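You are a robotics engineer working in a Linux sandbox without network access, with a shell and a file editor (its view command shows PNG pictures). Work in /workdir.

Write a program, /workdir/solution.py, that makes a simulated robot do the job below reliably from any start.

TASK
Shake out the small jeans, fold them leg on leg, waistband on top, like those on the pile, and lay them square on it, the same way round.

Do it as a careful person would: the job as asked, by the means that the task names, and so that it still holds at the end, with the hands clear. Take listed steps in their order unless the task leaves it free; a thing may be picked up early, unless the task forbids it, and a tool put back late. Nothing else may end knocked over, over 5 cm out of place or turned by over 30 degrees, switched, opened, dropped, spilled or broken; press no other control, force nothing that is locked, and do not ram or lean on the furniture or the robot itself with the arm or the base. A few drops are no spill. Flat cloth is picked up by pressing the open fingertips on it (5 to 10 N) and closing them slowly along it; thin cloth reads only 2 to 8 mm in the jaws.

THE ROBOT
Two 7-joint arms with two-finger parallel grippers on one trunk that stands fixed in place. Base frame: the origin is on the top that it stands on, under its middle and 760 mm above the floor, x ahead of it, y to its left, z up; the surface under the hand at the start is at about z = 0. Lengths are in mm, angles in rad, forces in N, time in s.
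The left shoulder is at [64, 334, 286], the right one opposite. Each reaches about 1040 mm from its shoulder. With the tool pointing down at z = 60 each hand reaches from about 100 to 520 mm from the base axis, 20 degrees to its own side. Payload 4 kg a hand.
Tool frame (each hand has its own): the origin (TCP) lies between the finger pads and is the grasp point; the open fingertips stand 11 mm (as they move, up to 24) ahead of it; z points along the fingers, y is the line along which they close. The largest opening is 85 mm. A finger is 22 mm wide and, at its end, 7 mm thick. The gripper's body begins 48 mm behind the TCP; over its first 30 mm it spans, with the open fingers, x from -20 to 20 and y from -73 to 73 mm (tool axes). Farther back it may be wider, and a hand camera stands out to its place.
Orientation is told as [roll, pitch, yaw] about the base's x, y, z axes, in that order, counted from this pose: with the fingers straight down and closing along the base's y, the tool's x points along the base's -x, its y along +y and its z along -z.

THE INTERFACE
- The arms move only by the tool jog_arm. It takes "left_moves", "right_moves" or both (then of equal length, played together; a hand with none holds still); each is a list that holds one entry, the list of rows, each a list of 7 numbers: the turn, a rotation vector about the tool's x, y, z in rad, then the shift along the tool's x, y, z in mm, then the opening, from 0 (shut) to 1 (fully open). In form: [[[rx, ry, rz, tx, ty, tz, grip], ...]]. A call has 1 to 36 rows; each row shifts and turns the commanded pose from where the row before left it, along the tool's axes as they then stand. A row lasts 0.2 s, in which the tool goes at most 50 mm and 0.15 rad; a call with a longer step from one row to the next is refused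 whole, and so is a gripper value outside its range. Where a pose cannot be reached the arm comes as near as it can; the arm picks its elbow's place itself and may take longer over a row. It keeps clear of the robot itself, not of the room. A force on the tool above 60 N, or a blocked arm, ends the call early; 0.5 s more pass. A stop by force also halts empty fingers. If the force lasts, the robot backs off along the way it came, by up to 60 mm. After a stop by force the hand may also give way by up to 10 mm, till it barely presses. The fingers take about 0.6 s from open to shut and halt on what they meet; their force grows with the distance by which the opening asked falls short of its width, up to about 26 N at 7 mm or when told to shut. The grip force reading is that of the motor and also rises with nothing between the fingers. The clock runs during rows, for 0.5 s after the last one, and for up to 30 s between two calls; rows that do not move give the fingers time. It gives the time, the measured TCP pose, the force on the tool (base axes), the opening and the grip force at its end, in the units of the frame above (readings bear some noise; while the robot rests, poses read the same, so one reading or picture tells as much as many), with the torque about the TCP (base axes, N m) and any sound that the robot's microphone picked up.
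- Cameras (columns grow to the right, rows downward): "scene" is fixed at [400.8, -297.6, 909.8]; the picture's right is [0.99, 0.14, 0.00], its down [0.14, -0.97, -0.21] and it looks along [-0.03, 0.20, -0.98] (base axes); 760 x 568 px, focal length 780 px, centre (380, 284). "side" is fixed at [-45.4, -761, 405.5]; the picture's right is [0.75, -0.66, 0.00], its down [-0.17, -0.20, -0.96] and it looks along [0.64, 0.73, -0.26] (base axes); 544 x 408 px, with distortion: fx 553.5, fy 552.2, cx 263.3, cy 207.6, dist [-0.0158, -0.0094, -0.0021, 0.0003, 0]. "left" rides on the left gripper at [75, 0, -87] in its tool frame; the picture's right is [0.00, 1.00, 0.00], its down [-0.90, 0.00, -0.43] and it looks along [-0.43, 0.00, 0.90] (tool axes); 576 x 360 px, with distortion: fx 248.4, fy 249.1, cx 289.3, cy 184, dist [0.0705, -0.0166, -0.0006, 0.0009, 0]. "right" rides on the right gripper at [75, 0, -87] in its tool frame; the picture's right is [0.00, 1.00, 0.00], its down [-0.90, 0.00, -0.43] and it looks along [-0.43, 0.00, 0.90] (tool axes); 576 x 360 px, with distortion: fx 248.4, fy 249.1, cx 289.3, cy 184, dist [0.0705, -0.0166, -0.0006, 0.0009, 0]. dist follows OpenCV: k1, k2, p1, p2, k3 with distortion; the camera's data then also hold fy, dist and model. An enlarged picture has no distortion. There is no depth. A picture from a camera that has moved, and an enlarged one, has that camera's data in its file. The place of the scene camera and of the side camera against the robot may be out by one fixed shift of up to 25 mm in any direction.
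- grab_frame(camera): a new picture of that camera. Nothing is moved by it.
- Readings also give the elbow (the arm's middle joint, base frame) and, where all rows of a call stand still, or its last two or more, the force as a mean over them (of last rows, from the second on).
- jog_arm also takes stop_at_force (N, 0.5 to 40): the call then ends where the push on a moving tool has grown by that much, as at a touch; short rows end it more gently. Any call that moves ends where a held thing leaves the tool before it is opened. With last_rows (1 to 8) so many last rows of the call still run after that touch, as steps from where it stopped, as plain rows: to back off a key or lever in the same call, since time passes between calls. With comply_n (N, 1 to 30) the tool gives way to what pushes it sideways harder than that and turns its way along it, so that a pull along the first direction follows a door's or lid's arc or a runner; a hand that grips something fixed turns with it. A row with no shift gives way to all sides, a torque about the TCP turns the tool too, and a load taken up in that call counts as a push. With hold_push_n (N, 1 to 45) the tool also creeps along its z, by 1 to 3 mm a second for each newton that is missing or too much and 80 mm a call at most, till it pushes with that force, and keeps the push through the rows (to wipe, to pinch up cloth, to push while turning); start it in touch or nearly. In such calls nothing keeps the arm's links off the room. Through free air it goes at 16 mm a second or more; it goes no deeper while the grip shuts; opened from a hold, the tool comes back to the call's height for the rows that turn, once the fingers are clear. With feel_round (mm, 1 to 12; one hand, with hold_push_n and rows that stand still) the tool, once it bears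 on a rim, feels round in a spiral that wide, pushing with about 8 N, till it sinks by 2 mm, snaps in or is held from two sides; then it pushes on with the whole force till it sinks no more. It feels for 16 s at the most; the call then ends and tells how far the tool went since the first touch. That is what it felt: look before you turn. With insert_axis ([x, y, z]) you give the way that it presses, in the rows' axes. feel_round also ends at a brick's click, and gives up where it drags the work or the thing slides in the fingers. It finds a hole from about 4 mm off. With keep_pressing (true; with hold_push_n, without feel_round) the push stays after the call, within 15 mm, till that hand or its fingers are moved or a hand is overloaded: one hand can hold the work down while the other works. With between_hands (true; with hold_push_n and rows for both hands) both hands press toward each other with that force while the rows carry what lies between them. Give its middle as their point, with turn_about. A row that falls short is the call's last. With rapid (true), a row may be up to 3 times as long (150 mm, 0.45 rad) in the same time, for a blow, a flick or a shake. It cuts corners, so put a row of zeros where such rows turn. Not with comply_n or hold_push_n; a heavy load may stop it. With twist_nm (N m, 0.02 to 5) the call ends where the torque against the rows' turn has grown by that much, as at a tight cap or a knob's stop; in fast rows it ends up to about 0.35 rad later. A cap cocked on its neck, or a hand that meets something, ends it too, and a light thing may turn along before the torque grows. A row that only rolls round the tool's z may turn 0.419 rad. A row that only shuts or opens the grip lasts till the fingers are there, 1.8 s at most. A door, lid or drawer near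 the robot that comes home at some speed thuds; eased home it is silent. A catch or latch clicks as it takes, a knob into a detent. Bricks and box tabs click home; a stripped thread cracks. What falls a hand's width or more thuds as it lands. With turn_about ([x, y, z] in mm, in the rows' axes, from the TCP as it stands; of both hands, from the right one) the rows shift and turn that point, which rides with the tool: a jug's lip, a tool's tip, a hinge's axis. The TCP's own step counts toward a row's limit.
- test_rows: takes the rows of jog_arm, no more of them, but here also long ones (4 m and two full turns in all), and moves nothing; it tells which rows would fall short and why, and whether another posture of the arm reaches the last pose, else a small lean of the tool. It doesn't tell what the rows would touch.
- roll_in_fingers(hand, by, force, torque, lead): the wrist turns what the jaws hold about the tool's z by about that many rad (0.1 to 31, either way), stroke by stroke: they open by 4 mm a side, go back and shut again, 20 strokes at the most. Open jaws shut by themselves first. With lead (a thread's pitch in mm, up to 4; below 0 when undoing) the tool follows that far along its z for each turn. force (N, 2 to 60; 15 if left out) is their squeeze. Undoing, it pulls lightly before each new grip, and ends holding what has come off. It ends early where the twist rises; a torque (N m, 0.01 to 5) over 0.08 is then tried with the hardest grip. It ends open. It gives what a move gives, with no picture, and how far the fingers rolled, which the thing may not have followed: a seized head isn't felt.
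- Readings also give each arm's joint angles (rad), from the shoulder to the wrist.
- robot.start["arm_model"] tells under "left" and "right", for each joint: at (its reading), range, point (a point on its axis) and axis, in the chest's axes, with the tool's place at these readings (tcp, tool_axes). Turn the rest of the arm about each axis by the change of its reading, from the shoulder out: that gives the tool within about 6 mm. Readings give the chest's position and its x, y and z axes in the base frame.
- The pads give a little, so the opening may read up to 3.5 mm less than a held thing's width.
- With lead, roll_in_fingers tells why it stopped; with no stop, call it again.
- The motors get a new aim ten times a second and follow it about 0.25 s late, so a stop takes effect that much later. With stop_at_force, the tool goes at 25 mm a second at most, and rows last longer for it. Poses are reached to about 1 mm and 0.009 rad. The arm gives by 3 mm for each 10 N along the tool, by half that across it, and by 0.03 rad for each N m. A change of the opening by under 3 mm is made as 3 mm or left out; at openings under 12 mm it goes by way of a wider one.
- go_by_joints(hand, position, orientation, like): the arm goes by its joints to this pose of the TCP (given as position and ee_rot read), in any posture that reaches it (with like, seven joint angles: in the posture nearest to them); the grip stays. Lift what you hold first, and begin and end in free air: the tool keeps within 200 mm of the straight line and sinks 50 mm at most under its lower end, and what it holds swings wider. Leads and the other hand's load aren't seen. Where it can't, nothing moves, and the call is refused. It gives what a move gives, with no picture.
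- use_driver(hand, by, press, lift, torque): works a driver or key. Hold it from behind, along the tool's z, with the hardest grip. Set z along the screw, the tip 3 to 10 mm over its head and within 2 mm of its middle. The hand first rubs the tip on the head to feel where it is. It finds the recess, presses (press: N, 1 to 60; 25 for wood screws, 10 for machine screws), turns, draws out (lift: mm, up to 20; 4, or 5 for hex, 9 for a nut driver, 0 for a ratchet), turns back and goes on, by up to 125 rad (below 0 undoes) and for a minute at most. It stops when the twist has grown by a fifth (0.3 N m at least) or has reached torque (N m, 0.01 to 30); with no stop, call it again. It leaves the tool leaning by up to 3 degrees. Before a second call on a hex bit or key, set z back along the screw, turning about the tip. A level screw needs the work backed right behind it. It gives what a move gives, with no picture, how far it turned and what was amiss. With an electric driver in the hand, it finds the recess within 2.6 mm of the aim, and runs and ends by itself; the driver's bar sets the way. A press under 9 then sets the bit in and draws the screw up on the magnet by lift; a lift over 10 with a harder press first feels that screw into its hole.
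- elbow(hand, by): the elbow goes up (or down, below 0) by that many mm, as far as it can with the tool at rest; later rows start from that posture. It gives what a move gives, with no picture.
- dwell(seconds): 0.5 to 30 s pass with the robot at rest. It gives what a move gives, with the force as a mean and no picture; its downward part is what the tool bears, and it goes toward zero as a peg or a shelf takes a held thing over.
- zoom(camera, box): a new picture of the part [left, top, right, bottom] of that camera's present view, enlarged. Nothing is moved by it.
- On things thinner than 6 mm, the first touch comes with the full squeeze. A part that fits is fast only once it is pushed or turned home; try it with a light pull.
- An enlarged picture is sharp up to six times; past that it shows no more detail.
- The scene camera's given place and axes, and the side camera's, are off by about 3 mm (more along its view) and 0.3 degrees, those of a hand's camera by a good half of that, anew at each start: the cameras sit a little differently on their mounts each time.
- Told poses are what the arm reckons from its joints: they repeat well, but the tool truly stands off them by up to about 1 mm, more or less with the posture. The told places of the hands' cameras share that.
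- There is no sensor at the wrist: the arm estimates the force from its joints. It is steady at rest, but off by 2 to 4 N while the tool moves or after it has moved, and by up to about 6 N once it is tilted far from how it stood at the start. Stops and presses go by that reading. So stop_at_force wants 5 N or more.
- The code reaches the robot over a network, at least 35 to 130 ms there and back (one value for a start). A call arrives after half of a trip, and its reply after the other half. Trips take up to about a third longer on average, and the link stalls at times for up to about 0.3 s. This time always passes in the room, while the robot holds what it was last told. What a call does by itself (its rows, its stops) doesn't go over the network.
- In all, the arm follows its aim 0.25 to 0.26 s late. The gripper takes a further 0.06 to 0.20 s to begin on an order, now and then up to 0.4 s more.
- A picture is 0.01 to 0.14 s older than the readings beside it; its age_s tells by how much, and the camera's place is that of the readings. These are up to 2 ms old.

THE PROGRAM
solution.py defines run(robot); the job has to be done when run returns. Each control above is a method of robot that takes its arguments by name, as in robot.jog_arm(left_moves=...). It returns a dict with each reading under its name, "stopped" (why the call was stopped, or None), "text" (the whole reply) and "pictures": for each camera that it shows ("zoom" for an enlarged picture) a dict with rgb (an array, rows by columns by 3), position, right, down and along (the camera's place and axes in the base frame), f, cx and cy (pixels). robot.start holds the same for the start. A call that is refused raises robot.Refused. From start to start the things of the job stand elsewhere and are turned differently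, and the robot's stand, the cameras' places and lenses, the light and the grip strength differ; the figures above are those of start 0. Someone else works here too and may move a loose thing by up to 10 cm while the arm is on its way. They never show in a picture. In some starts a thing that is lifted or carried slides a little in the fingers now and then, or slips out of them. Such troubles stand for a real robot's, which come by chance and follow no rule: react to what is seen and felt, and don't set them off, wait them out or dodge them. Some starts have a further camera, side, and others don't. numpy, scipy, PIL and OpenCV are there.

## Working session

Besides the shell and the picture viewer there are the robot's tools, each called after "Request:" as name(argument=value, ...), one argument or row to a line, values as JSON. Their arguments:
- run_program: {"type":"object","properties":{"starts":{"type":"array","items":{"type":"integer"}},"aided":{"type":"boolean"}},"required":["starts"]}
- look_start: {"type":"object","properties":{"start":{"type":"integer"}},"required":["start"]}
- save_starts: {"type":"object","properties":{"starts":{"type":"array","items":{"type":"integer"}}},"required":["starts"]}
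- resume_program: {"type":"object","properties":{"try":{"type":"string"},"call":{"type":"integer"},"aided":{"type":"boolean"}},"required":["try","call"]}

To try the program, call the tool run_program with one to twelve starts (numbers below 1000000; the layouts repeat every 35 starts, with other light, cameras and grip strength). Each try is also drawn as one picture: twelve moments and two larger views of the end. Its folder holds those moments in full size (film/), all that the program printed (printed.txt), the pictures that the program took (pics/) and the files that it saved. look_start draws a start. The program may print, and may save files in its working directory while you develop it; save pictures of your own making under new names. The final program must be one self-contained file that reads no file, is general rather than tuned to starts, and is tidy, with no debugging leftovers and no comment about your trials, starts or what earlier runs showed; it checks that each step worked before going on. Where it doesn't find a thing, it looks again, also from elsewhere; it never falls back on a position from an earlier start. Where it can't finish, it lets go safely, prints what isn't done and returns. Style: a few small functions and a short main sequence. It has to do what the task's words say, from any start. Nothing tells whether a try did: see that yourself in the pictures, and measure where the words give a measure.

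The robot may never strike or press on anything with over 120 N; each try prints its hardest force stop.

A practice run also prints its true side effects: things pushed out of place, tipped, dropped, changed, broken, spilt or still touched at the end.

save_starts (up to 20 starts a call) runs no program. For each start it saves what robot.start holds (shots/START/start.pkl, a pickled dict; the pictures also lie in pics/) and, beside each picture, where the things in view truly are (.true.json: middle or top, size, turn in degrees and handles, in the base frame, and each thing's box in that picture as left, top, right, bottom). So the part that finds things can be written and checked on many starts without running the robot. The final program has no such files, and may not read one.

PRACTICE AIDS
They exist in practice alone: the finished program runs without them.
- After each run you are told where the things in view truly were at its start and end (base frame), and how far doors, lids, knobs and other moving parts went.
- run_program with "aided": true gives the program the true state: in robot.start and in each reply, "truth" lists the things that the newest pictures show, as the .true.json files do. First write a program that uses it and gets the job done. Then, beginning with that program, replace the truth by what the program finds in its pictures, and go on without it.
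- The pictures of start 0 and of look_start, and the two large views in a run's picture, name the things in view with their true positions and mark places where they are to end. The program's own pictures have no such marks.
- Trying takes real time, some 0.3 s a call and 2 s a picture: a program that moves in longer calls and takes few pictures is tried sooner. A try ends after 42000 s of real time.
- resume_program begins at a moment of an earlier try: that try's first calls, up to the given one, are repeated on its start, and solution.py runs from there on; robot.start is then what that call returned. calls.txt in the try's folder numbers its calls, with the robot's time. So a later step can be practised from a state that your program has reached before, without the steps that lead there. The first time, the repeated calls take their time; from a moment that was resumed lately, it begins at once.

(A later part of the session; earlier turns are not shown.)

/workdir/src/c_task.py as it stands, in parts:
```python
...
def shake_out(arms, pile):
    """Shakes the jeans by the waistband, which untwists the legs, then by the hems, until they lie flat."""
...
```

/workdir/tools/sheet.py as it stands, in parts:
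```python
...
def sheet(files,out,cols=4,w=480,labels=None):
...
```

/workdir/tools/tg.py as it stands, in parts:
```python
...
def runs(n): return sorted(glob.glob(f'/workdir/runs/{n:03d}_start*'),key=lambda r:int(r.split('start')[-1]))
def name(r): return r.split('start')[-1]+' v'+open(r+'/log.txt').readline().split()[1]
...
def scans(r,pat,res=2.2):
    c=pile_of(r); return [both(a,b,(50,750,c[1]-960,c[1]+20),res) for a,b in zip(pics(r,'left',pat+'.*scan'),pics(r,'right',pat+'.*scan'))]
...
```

Request:
run_program(
  starts=[175,176,177,178,179,180,183,185,187,190,198,200],
  aided=true,
)

```text
start 175: the program ran to its end; ended at 356 s after 138 calls; force stops 0; side effects: none; picture: runs/014_start175/film.png
truly, at the start (base frame, mm): small blue jeans middle [517.0, -310.0, 27.0], its own corners (two of the hem, then the upper outer ends) [[517.0, -466.0, 19.0], [577.0, -370.0, 24.0], [595.0, -243.0, 10.0], [518.0, -332.0, 6.0]], the middle of its top edge [516.0, -269.0, 2.0], 26% lying open; folded small jeans middle [325.0, 164.0, 40.0], turned 91.0 degrees; folded small jeans middle [332.0, 168.0, 13.0], turned 89.0 degrees
truly, at the end (base frame, mm): small blue jeans middle [456.0, -252.0, 19.0], its own corners (two of the hem, then the upper outer ends) [[401.0, -480.0, 16.0], [553.0, -104.0, 23.0], [528.0, -147.0, 5.0], [316.0, -164.0, 21.0]], the middle of its top edge [418.0, -121.0, 34.0], 36% lying open
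Shaking again: the jeans do not lie flat
This attempt failed: the legs do not lie side by side
time up

start 176: the program ran to its end; ended at 283 s after 129 calls; force stops 0; side effects: pressed on wardrobe with the arm or base; picture: runs/014_start176/film.png
truly, at the start (base frame, mm): small blue jeans middle [641.0, -54.0, 27.0], its own corners (two of the hem, then the upper outer ends) [[632.0, -209.0, 19.0], [698.0, -117.0, 24.0], [723.0, 9.0, 10.0], [641.0, -76.0, 6.0]], the middle of its top edge [643.0, -12.0, 2.0], 26% lying open; folded small jeans middle [475.0, 414.0, 40.0], turned 91.0 degrees; folded small jeans middle [481.0, 418.0, 13.0], turned 89.0 degrees
truly, at the end (base frame, mm): small blue jeans middle [433.0, -143.0, 20.0], its own corners (two of the hem, then the upper outer ends) [[434.0, 43.0, 8.0], [394.0, -40.0, 6.0], [366.0, -236.0, 64.0], [369.0, -281.0, 48.0]], the middle of its top edge [344.0, -210.0, 28.0], 33% lying open; folded small jeans middle [475.0, 414.0, 40.0], turned 91.0 degrees
This attempt failed: stopped in row 16 (right hand): the arm was blocked (upper arm on something outside); the commanded pose is now the measured one
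This attempt failed: stopped in row 16 (right hand): the arm was blocked (upper arm on something outside); the commanded pose is now the measured one
time up

start 177: the program ran to its end; ended at 386 s after 148 calls; force stops 0; side effects: none; picture: runs/014_start177/film.png
truly, at the start (base frame, mm): small blue jeans middle [599.0, 26.0, 27.0], its own corners (two of the hem, then the upper outer ends) [[600.0, -130.0, 19.0], [660.0, -33.0, 24.0], [676.0, 94.0, 10.0], [600.0, 4.0, 6.0]], the middle of its top edge [597.0, 67.0, 2.0], 26% lying open; folded small jeans middle [425.0, 464.0, 40.0], turned 91.0 degrees; folded small jeans middle [432.0, 468.0, 13.0], turned 89.0 degrees
truly, at the end (base frame, mm): small blue jeans middle [405.0, -68.0, 9.0], its own corners (two of the hem, then the upper outer ends) [[242.0, -374.0, 13.0], [446.0, -346.0, 4.0], [535.0, 253.0, 14.0], [294.0, 244.0, 14.0]], the middle of its top edge [412.0, 242.0, 1.0], 77% lying open
This attempt failed: stopped in row 16 (right hand): the arm was blocked (forearm on something outside); the commanded pose is now the measured one
Shaking again: the jeans do not lie flat
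time up

start 178: the program ran to its end; ended at 399 s after 182 calls; force stops 0; side effects: none; picture: runs/014_start178/film.png
truly, at the start (base frame, mm): small blue jeans middle [449.0, -61.0, 27.0], its own corners (two of the hem, then the upper outer ends) [[464.0, -216.0, 19.0], [515.0, -114.0, 24.0], [519.0, 14.0, 10.0], [452.0, -82.0, 6.0]], the middle of its top edge [443.0, -19.0, 2.0], 26% lying open; folded small jeans middle [275.0, 414.0, 40.0], turned 91.0 degrees; folded small jeans middle [282.0, 418.0, 13.0], turned 89.0 degrees
truly, at the end (base frame, mm): small blue jeans middle [403.0, -82.0, 9.0], its own corners (two of the hem, then the upper outer ends) [[240.0, -421.0, 15.0], [503.0, -359.0, 29.0], [469.0, 185.0, 2.0], [308.0, 283.0, 17.0]], the middle of its top edge [431.0, 267.0, 21.0], 82% lying open
Pinching again: the jeans slipped from a hand
Shaking again: the jeans do not lie flat
Shaking again: the jeans do not lie flat
time up

start 179: the program ran to its end; ended at 350 s after 140 calls; force stops 0; side effects: none; picture: runs/014_start179/film.png
truly, at the start (base frame, mm): small blue jeans middle [485.0, -39.0, 27.0], its own corners (two of the hem, then the upper outer ends) [[498.0, -194.0, 19.0], [550.0, -92.0, 24.0], [556.0, 36.0, 10.0], [488.0, -60.0, 6.0]], the middle of its top edge [480.0, 3.0, 2.0], 26% lying open; folded small jeans middle [275.0, 364.0, 40.0], turned 91.0 degrees; folded small jeans middle [281.0, 368.0, 13.0], turned 89.0 degrees
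truly, at the end (base frame, mm): small blue jeans middle [414.0, 175.0, 28.0], its own corners (two of the hem, then the upper outer ends) [[418.0, -5.0, 1.0], [361.0, 78.0, 44.0], [341.0, 247.0, 3.0], [382.0, 278.0, 24.0]], the middle of its top edge [380.0, 186.0, 22.0], 23% lying open; folded small jeans middle [275.0, 364.0, 40.0], turned 91.0 degrees
Shaking again: the jeans do not lie flat
This attempt failed: the jeans slipped from a hand
time up

start 180: the program ran to its end; ended at 364 s after 174 calls; force stops 0; side effects: none; picture: runs/014_start180/film.png
truly, at the start (base frame, mm): small blue jeans middle [558.0, -97.0, 27.0], its own corners (two of the hem, then the upper outer ends) [[548.0, -253.0, 19.0], [614.0, -160.0, 24.0], [640.0, -35.0, 10.0], [558.0, -119.0, 6.0]], the middle of its top edge [560.0, -55.0, 2.0], 26% lying open; folded small jeans middle [375.0, 364.0, 40.0], turned 91.0 degrees; folded small jeans middle [382.0, 368.0, 13.0], turned 89.0 degrees
truly, at the end (base frame, mm): small blue jeans middle [428.0, -189.0, 18.0], its own corners (two of the hem, then the upper outer ends) [[530.0, -65.0, 2.0], [436.0, 16.0, 2.0], [324.0, -142.0, 32.0], [509.0, -275.0, 22.0]], the middle of its top edge [410.0, -213.0, 18.0], 37% lying open; folded small jeans middle [375.0, 364.0, 40.0], turned 91.0 degrees; folded small jeans middle [382.0, 368.0, 13.0], turned 89.0 degrees
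This attempt failed: the jeans stick out over the pile by 62 mm
time up

start 183: the program ran to its end; ended at 259 s after 103 calls; force stops 0; side effects: none; picture: runs/014_start183/film.png
truly, at the start (base frame, mm): small blue jeans middle [522.0, 4.0, 27.0], its own corners (two of the hem, then the upper outer ends) [[545.0, -151.0, 20.0], [591.0, -46.0, 24.0], [590.0, 82.0, 10.0], [527.0, -18.0, 6.0]], the middle of its top edge [515.0, 45.0, 2.0], 26% lying open; folded small jeans middle [325.0, 464.0, 40.0], turned 91.0 degrees; folded small jeans middle [332.0, 468.0, 13.0], turned 89.0 degrees
truly, at the end (base frame, mm): small blue jeans middle [430.0, -134.0, 19.0], its own corners (two of the hem, then the upper outer ends) [[389.0, 83.0, 2.0], [465.0, -23.0, 3.0], [494.0, -133.0, 23.0], [382.0, -214.0, 48.0]], the middle of its top edge [446.0, -231.0, 29.0], 32% lying open; folded small jeans middle [325.0, 464.0, 40.0], turned 91.0 degrees
Shaking again: the jeans do not lie flat
This attempt failed: the waistband does not lie open
time up

start 185: the program ran to its end; ended at 373 s after 192 calls; force stops 0; side effects: none; picture: runs/014_start185/film.png
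truly, at the start (base frame, mm): small blue jeans middle [456.0, -16.0, 27.0], its own corners (two of the hem, then the upper outer ends) [[489.0, -169.0, 19.0], [528.0, -62.0, 24.0], [518.0, 66.0, 10.0], [462.0, -37.0, 6.0]], the middle of its top edge [446.0, 24.0, 2.0], 26% lying open; folded small jeans middle [275.0, 414.0, 40.0], turned 91.0 degrees; folded small jeans middle [281.0, 418.0, 13.0], turned 89.0 degrees
truly, at the end (base frame, mm): small blue jeans middle [308.0, 402.0, 75.0], its own corners (two of the hem, then the upper outer ends) [[301.0, 428.0, 90.0], [338.0, 505.0, 57.0], [178.0, 433.0, 83.0], [211.0, 451.0, 100.0]], the middle of its top edge [190.0, 347.0, 104.0], 20% lying open; folded small jeans middle [275.0, 414.0, 40.0], turned 91.0 degrees; folded small jeans middle [281.0, 418.0, 13.0], turned 89.0 degrees
Pinching again: the jeans slipped from a hand
Done: the jeans lie folded on the pile.

start 187: the program ran to its end; ended at 391 s after 192 calls; force stops 0; side effects: none; picture: runs/014_start187/film.png
truly, at the start (base frame, mm): small blue jeans middle [599.0, -412.0, 27.0], its own corners (two of the hem, then the upper outer ends) [[581.0, -567.0, 19.0], [652.0, -478.0, 24.0], [683.0, -354.0, 10.0], [597.0, -434.0, 6.0]], the middle of its top edge [602.0, -371.0, 2.0], 26% lying open; folded small jeans middle [425.0, 64.0, 40.0], turned 91.0 degrees; folded small jeans middle [432.0, 68.0, 13.0], turned 89.0 degrees
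truly, at the end (base frame, mm): small blue jeans middle [409.0, 62.0, 73.0], its own corners (two of the hem, then the upper outer ends) [[382.0, 36.0, 81.0], [435.0, 102.0, 74.0], [292.0, 103.0, 66.0], [277.0, 85.0, 96.0]], the middle of its top edge [275.0, -15.0, 56.0], 20% lying open
This attempt failed: the jeans stick out over the pile by 20 mm
time up

start 190: the program ran to its end; ended at 240 s after 91 calls; force stops 0; side effects: none; picture: runs/014_start190/film.png
truly, at the start (base frame, mm): small blue jeans middle [448.0, -47.0, 27.0], its own corners (two of the hem, then the upper outer ends) [[433.0, -202.0, 19.0], [502.0, -112.0, 24.0], [532.0, 12.0, 10.0], [447.0, -69.0, 6.0]], the middle of its top edge [451.0, -6.0, 2.0], 26% lying open; folded small jeans middle [275.0, 414.0, 40.0], turned 91.0 degrees; folded small jeans middle [281.0, 418.0, 13.0], turned 89.0 degrees
truly, at the end (base frame, mm): small blue jeans middle [423.0, -127.0, 18.0], its own corners (two of the hem, then the upper outer ends) [[476.0, 156.0, 8.0], [453.0, -15.0, 8.0], [363.0, -120.0, 59.0], [351.0, -127.0, 2.0]], the middle of its top edge [272.0, -145.0, 8.0], 40% lying open; folded small jeans middle [275.0, 414.0, 40.0], turned 91.0 degrees
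This attempt failed: stopped in row 13 (left hand): the arm was blocked; the commanded pose is now the measured one
time up

start 198: the program ran to its end; ended at 323 s after 141 calls; force stops 0; side effects: none; picture: runs/014_start198/film.png
truly, at the start (base frame, mm): small blue jeans middle [376.0, -286.0, 27.0], its own corners (two of the hem, then the upper outer ends) [[387.0, -441.0, 19.0], [440.0, -341.0, 24.0], [448.0, -213.0, 10.0], [378.0, -307.0, 6.0]], the middle of its top edge [372.0, -244.0, 2.0], 26% lying open
truly, at the end (base frame, mm): small blue jeans middle [369.0, -280.0, 23.0], its own corners (two of the hem, then the upper outer ends) [[307.0, -148.0, 5.0], [453.0, -287.0, 9.0], [380.0, -436.0, 41.0], [494.0, -358.0, 21.0]], the middle of its top edge [440.0, -445.0, 2.0], 32% lying open
This attempt failed: the waistband does not lie open
This attempt failed: the waistband does not lie open
time up

start 200: the program ran to its end; ended at 398 s after 183 calls; force stops 0; side effects: none; picture: runs/014_start200/film.png
truly, at the start (base frame, mm): small blue jeans middle [644.0, -233.0, 27.0], its own corners (two of the hem, then the upper outer ends) [[657.0, -388.0, 19.0], [709.0, -287.0, 24.0], [716.0, -159.0, 10.0], [647.0, -254.0, 6.0]], the middle of its top edge [639.0, -191.0, 2.0], 26% lying open; folded small jeans middle [475.0, 214.0, 40.0], turned 91.0 degrees; folded small jeans middle [482.0, 218.0, 13.0], turned 89.0 degrees
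truly, at the end (base frame, mm): small blue jeans middle [400.0, -313.0, 8.0], its own corners (two of the hem, then the upper outer ends) [[338.0, -596.0, 22.0], [462.0, -613.0, 19.0], [531.0, 27.0, 35.0], [296.0, 35.0, 17.0]], the middle of its top edge [424.0, 38.0, 2.0], 75% lying open
Shaking again: the jeans do not lie flat
Shaking again: the jeans do not lie flat
time up
```

```bash
cd /workdir; for d in runs/014_*; do echo "== $d $(head -1 $d/log.txt | cut -c1-120)"; sed -e 's/ E\[[^]]*\] q\[[^]]*\]//g' $d/log.txt | grep -E ">>>|   flat|shake_and_lay.shake s|stopped|overhang|rumpled|left_behind" | cut -c1-210; done
```

```text
== runs/014_start175 variant 5 {'LAY_START': 5,'GLIDE': [(20,12),(290,122)],'HEM_INSET': 55,'SWING': False}
#32 [83.9/2143] open_waist.shake_and_lay.shake s0 l:[530,160,747] w8.2 F[-2,0,0] L[48,-23] Y-0 r:[267,159,744] w7.4 F[0,0,0] L[15,53] Y0 
#48 [141.1/3742] shake_out.shake_and_lay.shake s0 l:[474,159,747] w3.9 F[-2,0,0] L[43,-27] Y-0 r:[323,165,744] w3.9 F[-2,0,-1] L[2,60] Y0 
#75 [217.5/5668] shake_out.lay_by_hems.shake_and_lay.shake s0 l:[475,358,777] w1.6 F[-2,-2,1] L[53,-21] Y0 r:[324,356,778] w3.5 F[-2,-1,-1] L[8,80] Y-0 
   flat 718.2 [245.8,264.6,292.4,272.2,251.6,212.4,118.8] 102.0
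>>> Shaking again: the jeans do not lie flat
#103 [283.0/7027] shake_out.shake_and_lay.shake s0 l:[475,160,746] w7.4 F[-3,0,0] L[43,-26] Y0 r:[325,163,744] w4.7 F[-2,-1,-2] L[4,60] Y-0 
>>> This attempt failed: the legs do not lie side by side
>>> time up
== runs/014_start176 variant 2 {'LAY_START': 35,'GLIDE': [(20,22),(250,125)],'HEM_INSET': 32,'SWING': False}
#32 [78.7/2147] open_waist.shake_and_lay.shake s0 l:[528,377,746] w4.8 F[0,0,-2] L[52,-7] Y0 r:[270,380,748] w7.8 F[2,2,-1] L[18,71] Y0 
#34 [88.7/2522] open_waist.shake_and_lay.move s1 l:[529,-82,375] w4.8 F[2,0,-2] L[16,-6] Y-0 r:[266,-80,376] w7.8 F[-1,0,1] L[-2,25] Y0 stopped in row 16 (right hand): the arm was blocked (upper arm on somethin
>>> This attempt failed: stopped in row 16 (right hand): the arm was blocked (upper arm on something outside); the commanded pose is now the measured one
#86 [207.1/5355] open_waist.shake_and_lay.shake s0 l:[527,380,747] w6.3 F[1,1,0] L[52,-8] Y0 r:[271,380,748] w2.2 F[1,3,0] L[21,70] Y0 
#88 [217.0/5692] open_waist.shake_and_lay.move s1 l:[526,-77,389] w6.3 F[1,-2,-3] L[10,-5] Y-0 r:[270,-70,384] w2.2 F[0,2,-2] L[-2,26] Y0 stopped in row 16 (right hand): the arm was blocked (upper arm on someth
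>>> This attempt failed: stopped in row 16 (right hand): the arm was blocked (upper arm on something outside); the commanded pose is now the measured one
>>> time up
== runs/014_start177 variant 6 {'LAY_START': 35,'GLIDE': [(20,22),(250,125)],'HEM_INSET': 32,'SWING': False}
#32 [84.2/2283] open_waist.shake_and_lay.shake s0 l:[534,431,743] w6.6 F[-2,-1,1] L[53,-7] Y-0 r:[270,432,745] w6.2 F[0,2,-2] L[12,78] Y0 
#34 [94.9/2683] open_waist.shake_and_lay.move s1 l:[530,-52,354] w6.2 F[-1,-1,0] L[8,-2] Y0 r:[279,-42,352] w6.2 F[0,2,-2] L[1,27] Y0 stopped in row 16 (right hand): the arm was blocked (forearm on something ou
>>> This attempt failed: stopped in row 16 (right hand): the arm was blocked (forearm on something outside); the commanded pose is now the measured one
#102 [235.4/6097] open_waist.shake_and_lay.shake s0 l:[534,430,745] w6.2 F[-4,0,0] L[53,-8] Y-0 r:[269,432,744] w7.0 F[-1,1,0] L[14,78] Y1 
#105 [249.0/6539] open_waist.shake_and_lay.raise_elbow s0 l:[530,-61,343] w6.2 F[-1,-2,-2] L[7,-2] Y0 r:[265,-58,344] w7.0 F[0,1,-2] L[0,27] Y1 stopped (right hand): the arm was blocked (forearm on something ou
#120 [299.6/7611] shake_out.shake_and_lay.shake s0 l:[488,430,745] w5.5 F[-3,0,1] L[50,1] Y-0 r:[317,432,745] w4.3 F[-2,1,0] L[12,81] Y0 
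#136 [357.3/8825] shake_out.lay_by_hems.shake_and_lay.shake s0 l:[508,430,777] w2.0 F[1,1,1] L[55,9] Y-0 r:[294,432,776] w8.2 F[-2,1,-2] L[10,86] Y0 
   flat 665.0 [255.4,322.2,342.6,268.0,251.8,237.4,173.8] 90.0
>>> Shaking again: the jeans do not lie flat
>>> time up
== runs/014_start178 variant 9 {'LAY_START': 5,'GLIDE': [(20,12),(290,122)],'HEM_INSET': 55,'SWING': True}
#32 [79.8/2117] open_waist.shake_and_lay.shake s0 l:[530,408,746] w4.4 F[0,1,1] L[52,-8] Y-0 r:[266,409,749] w8.1 F[2,-4,-2] L[15,76] Y1 
#50 [141.6/3600] shake_out.shake_and_lay.shake s0 l:[488,410,746] w11.3 F[-1,1,0] L[50,0] Y0 r:[312,411,745] w9.7 F[2,-2,-2] L[8,79] Y-0 
#52 [142.8/3632] shake_out.shake_and_lay.shake s0 l:[488,410,745] w11.3 F[0,2,0] L[50,0] Y0 r:[312,411,745] w9.7 F[2,-2,-2] L[8,79] Y-0 
#54 [144.0/3660] shake_out.shake_and_lay.shake s0 l:[489,410,746] w11.3 F[0,2,0] L[50,0] Y0 r:[312,411,745] w9.7 F[2,-2,-2] L[8,79] Y-0 
#56 [145.3/3693] shake_out.shake_and_lay.shake s0 l:[488,410,746] w11.3 F[0,2,0] L[50,0] Y0 r:[312,411,745] w9.7 F[2,-2,-2] L[8,79] Y-0 
#58 [146.5/3728] shake_out.shake_and_lay.shake s0 l:[489,410,746] w11.3 F[0,2,0] L[50,0] Y0 r:[312,411,745] w9.7 F[2,-2,-2] L[8,79] Y-0 
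#60 [147.7/3759] shake_out.shake_and_lay.shake s0 l:[488,410,746] w11.3 F[0,2,0] L[50,0] Y0 r:[312,411,745] w9.7 F[2,-2,-2] L[8,79] Y-0 
#62 [148.9/3788] shake_out.shake_and_lay.shake s0 l:[488,410,746] w11.3 F[0,2,0] L[50,0] Y0 r:[312,411,745] w9.7 F[2,-2,-2] L[8,79] Y-0 
#64 [150.1/3815] shake_out.shake_and_lay.shake s0 l:[488,410,746] w11.3 F[0,2,0] L[50,0] Y0 r:[312,411,745] w9.7 F[2,-2,-2] L[8,79] Y-0 
#78 [187.9/4710] shake_out.lay_by_hems.move s0 l:[516,145,41] w4.4 F[-1,1,0] L[0,0] Y-13 r:[330,209,37] w0.0 F[0,0,1] L[0,0] Y-7 stopped in row 1 (right hand): the held thing left the tool; the commanded pose i
>>> Pinching again: the jeans slipped from a hand
#90 [231.3/5741] shake_out.lay_by_hems.shake_and_lay.shake s0 l:[504,409,778] w2.8 F[-1,0,0] L[56,3] Y0 r:[297,408,778] w1.6 F[4,-4,0] L[10,83] Y-0 
#92 [232.5/5776] shake_out.lay_by_hems.shake_and_lay.shake s0 l:[504,408,778] w2.8 F[-1,0,0] L[56,3] Y0 r:[297,408,776] w1.6 F[4,-2,0] L[10,83] Y-0 
#94 [233.7/5812] shake_out.lay_by_hems.shake_and_lay.shake s0 l:[504,408,777] w2.8 F[-1,0,0] L[56,3] Y-0 r:[297,408,776] w1.6 F[4,-2,0] L[10,83] Y-0 
#96 [234.9/5842] shake_out.lay_by_hems.shake_and_lay.shake s0 l:[504,408,777] w2.8 F[-1,0,0] L[56,3] Y-0 r:[297,408,776] w1.6 F[4,-2,0] L[10,83] Y-0 
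#98 [236.1/5871] shake_out.lay_by_hems.shake_and_lay.shake s0 l:[504,408,777] w2.8 F[-1,0,0] L[56,3] Y-0 r:[297,408,776] w1.6 F[4,-2,0] L[10,83] Y-0 
#100 [237.3/5902] shake_out.lay_by_hems.shake_and_lay.shake s0 l:[504,408,777] w2.8 F[-1,0,0] L[56,3] Y-0 r:[297,408,776] w1.6 F[4,-3,0] L[10,83] Y-0 
#102 [238.5/5929] shake_out.lay_by_hems.shake_and_lay.shake s0 l:[504,408,777] w2.8 F[-1,0,0] L[56,3] Y-0 r:[297,408,776] w1.6 F[4,-2,0] L[10,83] Y-0 
#104 [239.8/5956] shake_out.lay_by_hems.shake_and_lay.shake s0 l:[504,408,777] w2.8 F[-1,0,0] L[56,3] Y-0 r:[297,408,776] w1.6 F[4,-3,0] L[10,83] Y-0 
   flat 650.2 [270.2,325.0,353.8,229.4,271.2,286.2,101.4] 78.0
>>> Shaking again: the jeans do not lie flat
#125 [297.7/7004] shake_out.shake_and_lay.shake s0 l:[494,410,746] w10.8 F[-2,-1,0] L[50,1] Y0 r:[311,412,745] w10.3 F[4,-2,-3] L[9,79] Y-0 
#127 [299.0/7031] shake_out.shake_and_lay.shake s0 l:[494,410,746] w10.8 F[-2,-1,0] L[50,1] Y0 r:[311,413,744] w10.3 F[3,-2,-3] L[9,79] Y0 
#129 [300.2/7071] shake_out.shake_and_lay.shake s0 l:[494,410,746] w10.8 F[-2,-1,0] L[50,1] Y0 r:[311,413,744] w10.3 F[4,-2,-3] L[9,79] Y0 
#131 [301.4/7109] shake_out.shake_and_lay.shake s0 l:[494,411,746] w10.8 F[-2,-1,0] L[50,1] Y0 r:[311,413,744] w10.3 F[4,-2,-3] L[9,79] Y0 
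#133 [302.6/7139] shake_out.shake_and_lay.shake s0 l:[494,411,746] w10.8 F[-2,-1,-1] L[50,1] Y0 r:[310,413,744] w10.3 F[4,-2,-3] L[9,79] Y0 
#135 [303.8/7168] shake_out.shake_and_lay.shake s0 l:[494,411,746] w10.8 F[-2,-1,0] L[50,1] Y0 r:[311,413,744] w10.3 F[4,-2,-3] L[9,79] Y0 
#137 [305.0/7191] shake_out.shake_and_lay.shake s0 l:[494,411,746] w10.8 F[-2,-1,0] L[50,1] Y0 r:[311,413,744] w10.3 F[4,-2,-3] L[9,79] Y0 
#139 [306.2/7213] shake_out.shake_and_lay.shake s0 l:[494,411,746] w10.8 F[-2,-1,0] L[50,1] Y0 r:[311,413,744] w10.3 F[4,-2,-3] L[9,79] Y0 
#155 [362.6/8391] shake_out.lay_by_hems.shake_and_lay.shake s0 l:[506,409,777] w1.2 F[-2,0,0] L[56,2] Y0 r:[296,412,777] w2.1 F[4,-2,-1] L[9,83] Y-0 
#157 [363.8/8417] shake_out.lay_by_hems.shake_and_lay.shake s0 l:[506,409,777] w1.2 F[-2,0,0] L[56,2] Y0 r:[296,412,776] w2.1 F[4,-2,-1] L[9,83] Y-0 
#159 [365.0/8445] shake_out.lay_by_hems.shake_and_lay.shake s0 l:[506,409,777] w1.2 F[-2,0,0] L[56,3] Y0 r:[296,412,777] w2.1 F[4,-2,-1] L[9,83] Y-0 
#161 [366.2/8473] shake_out.lay_by_hems.shake_and_lay.shake s0 l:[506,409,777] w1.2 F[-2,0,0] L[56,3] Y0 r:[296,412,776] w2.1 F[4,-2,-1] L[9,83] Y-0 
#163 [367.4/8503] shake_out.lay_by_hems.shake_and_lay.shake s0 l:[506,409,777] w1.2 F[-2,0,0] L[56,3] Y0 r:[296,412,776] w2.1 F[4,-2,-1] L[9,83] Y-0 
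#165 [368.6/8526] shake_out.lay_by_hems.shake_and_lay.shake s0 l:[506,409,777] w1.2 F[-2,0,0] L[56,3] Y0 r:[296,412,776] w2.1 F[4,-2,-1] L[9,83] Y-0 
#167 [369.8/8550] shake_out.lay_by_hems.shake_and_lay.shake s0 l:[506,409,777] w1.2 F[-2,0,0] L[56,3] Y0 r:[296,412,776] w2.1 F[4,-2,-1] L[9,83] Y-0 
#169 [371.0/8575] shake_out.lay_by_hems.shake_and_lay.shake s0 l:[506,409,777] w1.2 F[-2,0,0] L[56,3] Y0 r:[296,412,776] w2.1 F[4,-2,-1] L[9,83] Y-0 
   flat 724.9 [220.4,276.4,311.6,280.6,263.0,250.2,185.2] 78.0
>>> Shaking again: the jeans do not lie flat
>>> time up
== runs/014_start179 variant 3 {'LAY_START': 5,'GLIDE': [(20,12),(290,122)],'HEM_INSET': 32,'SWING': False}
#32 [86.6/2428] open_waist.shake_and_lay.shake s0 l:[529,359,745] w6.8 F[-3,-1,1] L[51,-7] Y-0 r:[267,360,748] w8.3 F[-3,1,0] L[16,69] Y0 
#50 [149.0/3901] shake_out.shake_and_lay.shake s0 l:[484,360,745] w5.2 F[-4,1,0] L[49,-6] Y0 r:[312,357,746] w9.1 F[-1,4,0] L[7,74] Y-0 
#66 [207.5/5320] shake_out.lay_by_hems.shake_and_lay.shake s0 l:[504,363,777] w2.3 F[-2,-2,0] L[56,-6] Y0 r:[294,360,776] w2.1 F[-1,3,-1] L[7,78] Y-0 
   flat 604.4 [303.0,438.0,460.4,283.4,181.8,106.0,0.0] 40.0
>>> Shaking again: the jeans do not lie flat
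#87 [258.9/6549] shake_out.shake_and_lay.shake s0 l:[462,338,812] w0.0 F[-1,0,0] L[54,-28] Y0 r:[337,340,813] w3.1 F[-3,2,0] L[19,80] Y180 stopped in row 5 (left hand): the held thing left the tool; the command
>>> This attempt failed: the jeans slipped from a hand
#121 [322.9/7412] loosen.loosen.move s1 l:[429,209,849] w0.0 F[-3,0,2] L[56,-37] Y-0 r:[394,-375,449] w85.3 F[2,0,2] L[10,0] Y-0 stopped in row 16 (left hand): the held thing left the tool; the commanded pose i
>>> time up
== runs/014_start180 variant 1 {'LAY_START': 5,'GLIDE': [(20,12),(290,122)],'HEM_INSET': 55,'SWING': False}
#32 [78.7/2037] open_waist.shake_and_lay.shake s0 l:[530,358,745] w5.3 F[1,1,-2] L[51,-6] Y-0 r:[266,356,748] w6.4 F[-2,1,-2] L[14,70] Y1 
#50 [139.7/3516] shake_out.shake_and_lay.shake s0 l:[486,361,744] w5.3 F[0,1,-2] L[49,-7] Y0 r:[317,361,744] w10.3 F[1,4,-2] L[8,74] Y-0 
#66 [193.6/4658] shake_out.lay_by_hems.shake_and_lay.shake s0 l:[502,361,777] w2.1 F[2,0,-2] L[56,-3] Y0 r:[294,363,776] w2.1 F[-2,2,-3] L[7,78] Y0 
   flat 715.8 [276.8,328.6,363.8,273.2,270.8,260.8,237.6] 84.0
   flat 717.0 [276.2,326.4,362.0,274.4,271.6,262.0,239.4] 84.0
   = left_behind np.False_
   = rumpled np.float32(0.42)
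   = rumpled np.float32(0.29)
   overhang (-1,1) [62.0,2.0]
   overhang (1,-1) [2.0,28.0]
   = rumpled np.float32(0.28)
>>> This attempt failed: the jeans stick out over the pile by 62 mm
>>> time up
== runs/014_start183 variant 7 {'LAY_START': 5,'GLIDE': [(20,12),(290,122)],'HEM_INSET': 32,'SWING': False}
#32 [82.9/2155] open_waist.shake_and_lay.shake s0 l:[530,431,745] w4.3 F[0,-1,1] L[53,-7] Y-0 r:[267,429,752] w7.1 F[2,0,-3] L[13,78] Y0 
#50 [147.3/3734] shake_out.shake_and_lay.shake s0 l:[487,431,744] w7.1 F[0,-1,0] L[50,0] Y-0 r:[317,434,745] w8.0 F[0,-1,-3] L[12,81] Y0 
#66 [200.9/5026] shake_out.lay_by_hems.shake_and_lay.shake s0 l:[505,430,779] w2.0 F[0,0,-1] L[56,7] Y-0 r:[294,432,779] w1.5 F[0,-2,-3] L[11,86] Y0 
   flat 512.4 [245.6,402.8,444.8,189.0,122.2,0.0,0.0] 130.0
>>> Shaking again: the jeans do not lie flat
>>> This attempt failed: the waistband does not lie open
>>> time up
== runs/014_start185 variant 10 {'LAY_START': 35,'GLIDE': [(20,22),(250,125)],'HEM_INSET': 32,'SWING': True}
#32 [83.3/2208] open_waist.shake_and_lay.shake s0 l:[530,380,746] w8.3 F[-1,-2,-4] L[52,-8] Y0 r:[266,380,747] w8.0 F[0,-3,0] L[20,71] Y0 
#50 [143.7/3740] shake_out.shake_and_lay.shake s0 l:[476,383,745] w5.6 F[1,-2,-3] L[49,-7] Y-0 r:[322,379,747] w6.8 F[2,0,0] L[11,75] Y0 
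#52 [144.8/3767] shake_out.shake_and_lay.shake s0 l:[476,382,745] w5.6 F[0,-1,-3] L[49,-7] Y-0 r:[322,380,746] w6.8 F[2,-2,1] L[11,75] Y0 
#54 [145.9/3793] shake_out.shake_and_lay.shake s0 l:[476,382,745] w5.6 F[0,-2,-3] L[49,-7] Y-0 r:[322,380,746] w6.8 F[2,-2,1] L[11,75] Y0 
#56 [147.0/3820] shake_out.shake_and_lay.shake s0 l:[476,382,745] w5.6 F[0,-2,-3] L[49,-7] Y-0 r:[322,380,746] w6.8 F[2,-2,1] L[11,75] Y0 
#58 [148.2/3847] shake_out.shake_and_lay.shake s0 l:[476,382,745] w5.6 F[0,-2,-3] L[49,-7] Y-0 r:[322,380,746] w6.8 F[2,-2,1] L[11,75] Y0 
#60 [149.3/3874] shake_out.shake_and_lay.shake s0 l:[476,382,745] w5.6 F[0,-1,-3] L[49,-7] Y-0 r:[322,380,746] w6.8 F[2,-2,1] L[11,75] Y0 
#62 [150.4/3900] shake_out.shake_and_lay.shake s0 l:[476,382,745] w5.6 F[0,-1,-3] L[49,-7] Y-0 r:[322,380,746] w6.8 F[2,-2,1] L[11,75] Y0 
#64 [151.6/3926] shake_out.shake_and_lay.shake s0 l:[476,382,745] w5.6 F[0,-2,-3] L[49,-7] Y-0 r:[322,380,746] w6.8 F[2,-2,1] L[11,75] Y0 
#78 [188.2/4814] shake_out.lay_by_hems.move s0 l:[507,183,42] w2.7 F[-1,-2,0] L[0,0] Y-11 r:[328,185,37] w0.0 F[-1,-1,1] L[0,0] Y6 stopped in row 1 (right hand): the held thing left the tool; the commanded pose
>>> Pinching again: the jeans slipped from a hand
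#90 [229.5/5788] shake_out.lay_by_hems.shake_and_lay.shake s0 l:[503,383,776] w2.7 F[1,-2,-4] L[56,2] Y0 r:[297,381,777] w2.0 F[1,-1,1] L[8,80] Y0 
#92 [230.6/5820] shake_out.lay_by_hems.shake_and_lay.shake s0 l:[503,383,776] w2.7 F[2,-1,-5] L[56,2] Y0 r:[297,381,777] w2.0 F[1,-1,1] L[8,80] Y0 
#94 [231.8/5848] shake_out.lay_by_hems.shake_and_lay.shake s0 l:[503,383,776] w2.7 F[2,-2,-4] L[56,2] Y0 r:[297,381,777] w2.0 F[1,0,1] L[8,80] Y0 
#96 [233.0/5875] shake_out.lay_by_hems.shake_and_lay.shake s0 l:[503,383,776] w2.7 F[2,-1,-4] L[56,2] Y0 r:[297,381,777] w2.0 F[1,-1,1] L[8,80] Y0 
#98 [234.1/5902] shake_out.lay_by_hems.shake_and_lay.shake s0 l:[503,383,776] w2.7 F[2,-1,-4] L[56,2] Y0 r:[297,381,777] w2.0 F[1,-1,1] L[8,80] Y0 
#100 [235.2/5928] shake_out.lay_by_hems.shake_and_lay.shake s0 l:[503,383,776] w2.7 F[1,-1,-4] L[56,2] Y0 r:[297,381,777] w2.0 F[1,-1,1] L[8,80] Y0 
#102 [236.4/5954] shake_out.lay_by_hems.shake_and_lay.shake s0 l:[503,383,776] w2.7 F[1,-2,-4] L[56,2] Y0 r:[297,381,777] w2.0 F[1,-1,1] L[8,80] Y0 
#104 [237.5/5980] shake_out.lay_by_hems.shake_and_lay.shake s0 l:[503,383,776] w2.7 F[1,-1,-4] L[56,2] Y0 r:[297,381,777] w2.0 F[1,-1,1] L[8,80] Y0 
   flat 722.4 [268.8,329.4,361.0,274.4,231.2,249.2,196.0] 88.0
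   flat 722.5 [269.4,330.2,361.0,273.8,232.2,248.6,196.4] 88.0
   = left_behind np.False_
   = rumpled np.float32(0.45)
   = rumpled np.float32(0.32)
   overhang (-1,1) [-6.0,6.0]
   overhang (1,-1) [10.0,4.0]
   = rumpled np.float32(0.34)
>>> Done: the jeans lie folded on the pile.
== runs/014_start187 variant 8 {'LAY_START': 35,'GLIDE': [(20,22),(250,125)],'HEM_INSET': 55,'SWING': True}
#32 [108.4/3051] open_waist.shake_and_lay.shake s0 l:[527,33,746] w8.0 F[0,-2,-2] L[46,-34] Y-0 r:[269,33,747] w7.7 F[-1,0,1] L[19,46] Y0 
#48 [168.1/4744] shake_out.shake_and_lay.shake s0 l:[488,34,745] w7.7 F[-1,-1,0] L[42,-34] Y0 r:[313,30,745] w3.8 F[0,0,1] L[2,55] Y0 
#50 [169.3/4777] shake_out.shake_and_lay.shake s0 l:[488,33,745] w7.7 F[-1,-2,0] L[42,-34] Y0 r:[314,30,745] w3.8 F[-1,-1,1] L[2,55] Y-0 
#52 [170.5/4805] shake_out.shake_and_lay.shake s0 l:[488,33,745] w7.7 F[-2,-2,-1] L[42,-34] Y0 r:[314,30,746] w3.8 F[-1,-1,1] L[2,55] Y-0 
#54 [171.7/4833] shake_out.shake_and_lay.shake s0 l:[488,33,745] w7.7 F[-2,-2,-1] L[42,-34] Y0 r:[314,30,746] w3.8 F[-1,-1,1] L[2,55] Y-0 
#56 [172.9/4864] shake_out.shake_and_lay.shake s0 l:[488,33,745] w7.7 F[-1,-2,0] L[42,-34] Y0 r:[314,30,745] w3.8 F[-1,-1,1] L[2,55] Y-0 
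#58 [174.1/4892] shake_out.shake_and_lay.shake s0 l:[488,33,745] w7.7 F[-1,-2,0] L[42,-34] Y0 r:[314,30,745] w3.8 F[-1,-1,1] L[2,55] Y-0 
#60 [175.2/4917] shake_out.shake_and_lay.shake s0 l:[488,33,745] w7.7 F[-1,-2,0] L[42,-34] Y0 r:[314,30,745] w3.8 F[-1,-1,1] L[2,55] Y-0 
#62 [176.4/4942] shake_out.shake_and_lay.shake s0 l:[488,33,745] w7.7 F[-1,-2,0] L[42,-34] Y0 r:[314,30,745] w3.8 F[-1,-1,1] L[2,55] Y-0 
#78 [231.0/6315] shake_out.lay_by_hems.shake_and_lay.shake s0 l:[472,325,778] w8.4 F[0,-3,0] L[52,-21] Y0 r:[326,326,777] w5.6 F[-3,0,1] L[6,77] Y-0 
#80 [232.2/6350] shake_out.lay_by_hems.shake_and_lay.shake s0 l:[472,325,778] w8.4 F[0,-3,0] L[52,-21] Y0 r:[326,326,777] w5.6 F[-3,0,1] L[6,77] Y-0 
#82 [233.4/6384] shake_out.lay_by_hems.shake_and_lay.shake s0 l:[472,325,778] w8.4 F[0,-3,1] L[52,-21] Y0 r:[326,326,777] w5.6 F[-3,0,1] L[6,77] Y-0 
#84 [234.7/6415] shake_out.lay_by_hems.shake_and_lay.shake s0 l:[472,325,778] w8.4 F[-1,-3,0] L[52,-21] Y0 r:[326,326,777] w5.6 F[-3,0,1] L[6,77] Y0 
#86 [235.8/6448] shake_out.lay_by_hems.shake_and_lay.shake s0 l:[472,325,778] w8.4 F[0,-3,0] L[52,-21] Y0 r:[326,326,777] w5.6 F[-3,0,1] L[6,77] Y-0 
#88 [237.0/6478] shake_out.lay_by_hems.shake_and_lay.shake s0 l:[472,325,778] w8.4 F[0,-3,0] L[52,-21] Y0 r:[326,326,777] w5.6 F[-3,0,1] L[6,77] Y-0 
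#90 [238.2/6506] shake_out.lay_by_hems.shake_and_lay.shake s0 l:[472,325,778] w8.4 F[-1,-3,0] L[52,-21] Y0 r:[326,326,777] w5.6 F[-3,0,1] L[6,77] Y-0 
#92 [239.4/6535] shake_out.lay_by_hems.shake_and_lay.shake s0 l:[472,325,778] w8.4 F[-1,-3,0] L[52,-21] Y0 r:[326,326,777] w5.6 F[-3,0,1] L[6,77] Y-0 
#107 [271.7/7172] shake_out.lay_by_hems.lift_clear.move s0 l:[379,-82,450] w85.0 F[1,0,0] L[10,0] Y-0 r:[400,-744,106] w85.0 F[0,1,3] L[0,3] Y-90 stopped in row 2 (right hand): the held thing left the tool; the
   flat 693.2 [258.8,308.4,332.2,283.4,269.2,247.6,213.8] 76.0
   flat 693.2 [258.8,308.4,332.8,283.6,269.2,249.0,213.6] 76.0
   = left_behind np.False_
   = rumpled np.float32(0.51)
   = rumpled np.float32(0.11)
   overhang (-1,1) [20.0,2.0]
   overhang (1,-1) [4.0,0.0]
   = rumpled np.float32(0.11)
>>> This attempt failed: the jeans stick out over the pile by 20 mm
>>> time up
== runs/014_start190 variant 0 {'LAY_START': 35,'GLIDE': [(20,22),(250,125)],'HEM_INSET': 55,'SWING': False}
#32 [79.5/2126] open_waist.shake_and_lay.shake s0 l:[528,380,747] w4.3 F[0,0,-1] L[52,-7] Y0 r:[269,381,749] w6.8 F[1,-2,-3] L[18,71] Y-0 
#50 [144.4/4012] shake_out.shake_and_lay.shake s0 l:[483,378,744] w4.0 F[0,-1,0] L[49,-2] Y0 r:[315,381,744] w6.1 F[3,-1,-2] L[9,76] Y180 
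#67 [194.1/5195] shake_out.lay_by_hems.shake_and_lay.move s1 l:[461,373,756] w2.2 F[-6,1,0] L[49,-5] Y-1 r:[329,379,768] w2.2 F[6,-2,-3] L[17,76] Y-3 stopped in row 13 (left hand): the arm was blocked; the comm
>>> This attempt failed: stopped in row 13 (left hand): the arm was blocked; the commanded pose is now the measured one
#70 [198.2/5329] put_down.move s1 l:[508,-105,356] w1.4 F[1,1,-1] L[8,-5] Y-1 r:[293,-103,362] w0.0 F[1,1,-3] L[2,6] Y-3 stopped in row 15 (right hand): the held thing left the tool; the commanded pose is now t
>>> time up
== runs/014_start198 variant 4 {'LAY_START': 35,'GLIDE': [(20,22),(250,125)],'HEM_INSET': 55,'SWING': False}
#34 [85.0/2119] open_waist.shake_and_lay.shake s0 l:[478,129,745] w5.7 F[0,-1,-2] L[44,-25] Y0 r:[220,131,745] w8.1 F[0,1,0] L[20,49] Y-0 
>>> This attempt failed: the waistband does not lie open
#109 [249.8/5474] open_waist.shake_and_lay.shake s0 l:[479,131,746] w4.4 F[1,1,-3] L[44,-25] Y0 r:[222,130,745] w3.6 F[0,0,0] L[20,48] Y-0 
>>> This attempt failed: the waistband does not lie open
>>> time up
== runs/014_start200 variant 11 {'LAY_START': 5,'GLIDE': [(20,12),(290,122)],'HEM_INSET': 32,'SWING': True}
#32 [91.4/2520] open_waist.shake_and_lay.shake s0 l:[532,216,744] w6.0 F[-2,-1,0] L[49,-19] Y-0 r:[270,213,746] w8.0 F[2,1,-4] L[16,57] Y-0 
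#48 [144.9/4028] shake_out.shake_and_lay.shake s0 l:[493,214,743] w7.2 F[-1,-1,-1] L[46,-18] Y0 r:[308,211,745] w2.4 F[3,2,-4] L[3,63] Y-0 
#50 [146.1/4069] shake_out.shake_and_lay.shake s0 l:[493,214,743] w7.2 F[-1,-1,-1] L[46,-18] Y0 r:[309,211,745] w2.4 F[2,2,-4] L[3,63] Y-0 
#52 [147.3/4112] shake_out.shake_and_lay.shake s0 l:[493,214,743] w7.2 F[-1,-1,-1] L[46,-18] Y0 r:[309,211,745] w2.4 F[3,2,-4] L[3,63] Y-0 
#54 [148.4/4150] shake_out.shake_and_lay.shake s0 l:[493,214,743] w7.2 F[-1,-1,-1] L[46,-18] Y0 r:[309,211,745] w2.4 F[3,2,-4] L[3,63] Y-0 
#56 [149.6/4191] shake_out.shake_and_lay.shake s0 l:[493,214,743] w7.2 F[-1,-1,0] L[46,-18] Y0 r:[309,211,745] w2.4 F[2,2,-4] L[3,63] Y-0 
#58 [150.8/4230] shake_out.shake_and_lay.shake s0 l:[493,214,743] w7.2 F[-1,-1,-1] L[46,-18] Y0 r:[309,211,745] w2.4 F[2,2,-4] L[3,63] Y-0 
#60 [152.0/4273] shake_out.shake_and_lay.shake s0 l:[493,214,743] w7.2 F[-1,-1,-1] L[46,-18] Y0 r:[309,211,745] w2.4 F[2,2,-4] L[3,63] Y-0 
#62 [153.2/4313] shake_out.shake_and_lay.shake s0 l:[493,214,743] w7.2 F[-1,-1,-1] L[46,-18] Y0 r:[309,211,745] w2.4 F[2,2,-4] L[3,63] Y-0 
#78 [210.2/5953] shake_out.lay_by_hems.shake_and_lay.shake s0 l:[479,354,778] w2.4 F[0,-1,0] L[53,-15] Y-0 r:[327,356,776] w2.4 F[3,-2,-4] L[8,79] Y-0 
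#80 [211.4/5982] shake_out.lay_by_hems.shake_and_lay.shake s0 l:[479,354,778] w2.4 F[-1,-1,0] L[53,-16] Y-0 r:[327,356,777] w2.4 F[3,-1,-5] L[8,79] Y-0 
#82 [212.6/6012] shake_out.lay_by_hems.shake_and_lay.shake s0 l:[479,353,778] w2.4 F[-1,-1,-1] L[53,-16] Y-0 r:[327,356,777] w2.4 F[3,-1,-5] L[8,79] Y-0 
#84 [213.8/6041] shake_out.lay_by_hems.shake_and_lay.shake s0 l:[479,353,778] w2.4 F[-1,-1,-1] L[53,-16] Y-0 r:[327,356,777] w2.4 F[3,-1,-5] L[8,79] Y-0 
#86 [214.9/6068] shake_out.lay_by_hems.shake_and_lay.shake s0 l:[479,353,778] w2.4 F[-1,-1,-1] L[53,-16] Y-0 r:[327,356,777] w2.4 F[3,-1,-5] L[8,79] Y-0 
#88 [216.1/6094] shake_out.lay_by_hems.shake_and_lay.shake s0 l:[479,353,778] w2.4 F[-1,-1,-1] L[53,-16] Y-0 r:[327,356,777] w2.4 F[3,-1,-5] L[8,79] Y-0 
#90 [217.3/6123] shake_out.lay_by_hems.shake_and_lay.shake s0 l:[479,353,778] w2.4 F[-1,-1,-1] L[53,-16] Y-0 r:[327,356,777] w2.4 F[3,-1,-5] L[8,79] Y-0 
#92 [218.5/6148] shake_out.lay_by_hems.shake_and_lay.shake s0 l:[479,353,778] w2.4 F[-1,-1,0] L[53,-16] Y-0 r:[327,356,777] w2.4 F[3,-1,-5] L[8,79] Y-0 
   flat 690.7 [254.8,283.6,288.8,237.8,229.4,227.0,216.4] 96.0
>>> Shaking again: the jeans do not lie flat
#120 [287.4/7344] shake_out.shake_and_lay.shake s0 l:[483,214,743] w10.8 F[-2,-2,0] L[46,-20] Y0 r:[317,216,744] w10.4 F[4,1,-4] L[3,63] Y0 
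#122 [288.5/7378] shake_out.shake_and_lay.shake s0 l:[484,212,743] w10.8 F[-2,-2,0] L[46,-20] Y0 r:[317,217,745] w10.4 F[4,2,-4] L[3,63] Y0 
#124 [289.7/7411] shake_out.shake_and_lay.shake s0 l:[484,212,743] w10.8 F[-2,-2,0] L[46,-20] Y0 r:[317,216,745] w10.4 F[4,2,-4] L[3,63] Y0 
#126 [290.9/7446] shake_out.shake_and_lay.shake s0 l:[484,212,743] w10.8 F[-2,-2,0] L[46,-20] Y0 r:[317,216,745] w10.4 F[4,2,-4] L[3,63] Y0 
#128 [292.0/7475] shake_out.shake_and_lay.shake s0 l:[484,212,743] w10.8 F[-2,-2,0] L[46,-20] Y0 r:[317,216,745] w10.4 F[4,2,-4] L[3,63] Y0 
#130 [293.3/7504] shake_out.shake_and_lay.shake s0 l:[484,212,743] w10.8 F[-2,-2,0] L[46,-20] Y0 r:[317,216,745] w10.4 F[4,2,-4] L[3,63] Y0 
#132 [294.5/7531] shake_out.shake_and_lay.shake s0 l:[484,212,743] w10.8 F[-2,-2,0] L[46,-20] Y0 r:[317,216,745] w10.4 F[4,2,-4] L[3,63] Y0 
#134 [295.7/7554] shake_out.shake_and_lay.shake s0 l:[484,212,743] w10.8 F[-2,-2,0] L[46,-20] Y0 r:[317,216,745] w10.4 F[4,2,-4] L[3,63] Y0 
#150 [353.2/8822] shake_out.lay_by_hems.shake_and_lay.shake s0 l:[477,359,777] w6.4 F[1,-2,0] L[54,-15] Y0 r:[326,358,777] w7.2 F[2,2,-4] L[7,79] Y0 
#152 [354.3/8844] shake_out.lay_by_hems.shake_and_lay.shake s0 l:[477,358,777] w6.4 F[1,-2,0] L[54,-15] Y0 r:[327,358,777] w7.2 F[2,2,-4] L[8,79] Y-0 
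#154 [355.5/8866] shake_out.lay_by_hems.shake_and_lay.shake s0 l:[477,358,777] w6.4 F[1,-2,0] L[54,-15] Y0 r:[327,358,777] w7.2 F[2,2,-4] L[8,79] Y-0 
#156 [356.7/8887] shake_out.lay_by_hems.shake_and_lay.shake s0 l:[477,358,777] w6.4 F[1,-2,0] L[54,-15] Y0 r:[327,358,777] w7.2 F[2,1,-4] L[8,79] Y-0 
#158 [357.9/8907] shake_out.lay_by_hems.shake_and_lay.shake s0 l:[477,358,777] w6.4 F[1,-2,0] L[54,-15] Y0 r:[327,358,777] w7.2 F[2,2,-4] L[8,79] Y-0 
#160 [359.0/8928] shake_out.lay_by_hems.shake_and_lay.shake s0 l:[477,358,777] w6.4 F[1,-2,0] L[54,-15] Y0 r:[327,358,777] w7.2 F[2,2,-4] L[8,79] Y-0 
#162 [360.2/8949] shake_out.lay_by_hems.shake_and_lay.shake s0 l:[477,358,777] w6.4 F[1,-2,0] L[54,-15] Y0 r:[327,358,777] w7.2 F[2,2,-4] L[8,79] Y-0 
#164 [361.4/8969] shake_out.lay_by_hems.shake_and_lay.shake s0 l:[477,358,777] w6.4 F[1,-2,0] L[54,-15] Y0 r:[327,358,777] w7.2 F[2,2,-4] L[8,79] Y-0 
   flat 696.9 [255.8,267.0,273.0,240.4,226.2,230.4,221.0] 86.0
>>> Shaking again: the jeans do not lie flat
>>> time up
```

```bash
cd /workdir; cat > /tmp/s13.py <<'E'
import sys; sys.path.insert(0,'/workdir/tools')
from tg import *
N=int(sys.argv[1]); want=sys.argv[2:]; ims=[];lab=[]
for r in runs(N):
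    if want and r.split('start')[-1] not in want: continue
    for pat in ('find_waist','find_hems',' shake_out'):
        s=scans(r,pat if pat[0]!=' ' else ' shake_out(?=.scan)')
        ims.append(s[0][30:] if s else np.zeros((288,445,3),np.uint8)); lab.append(name(r)+' '+pat)
sheet(ims[:18],'/workdir/viz/a.png',3,500,lab[:18])
if ims[18:]: sheet(ims[18:],'/workdir/viz/b.png',3,500,lab[18:])
E
python3 /tmp/s13.py 14
```

```text
(no output)
```

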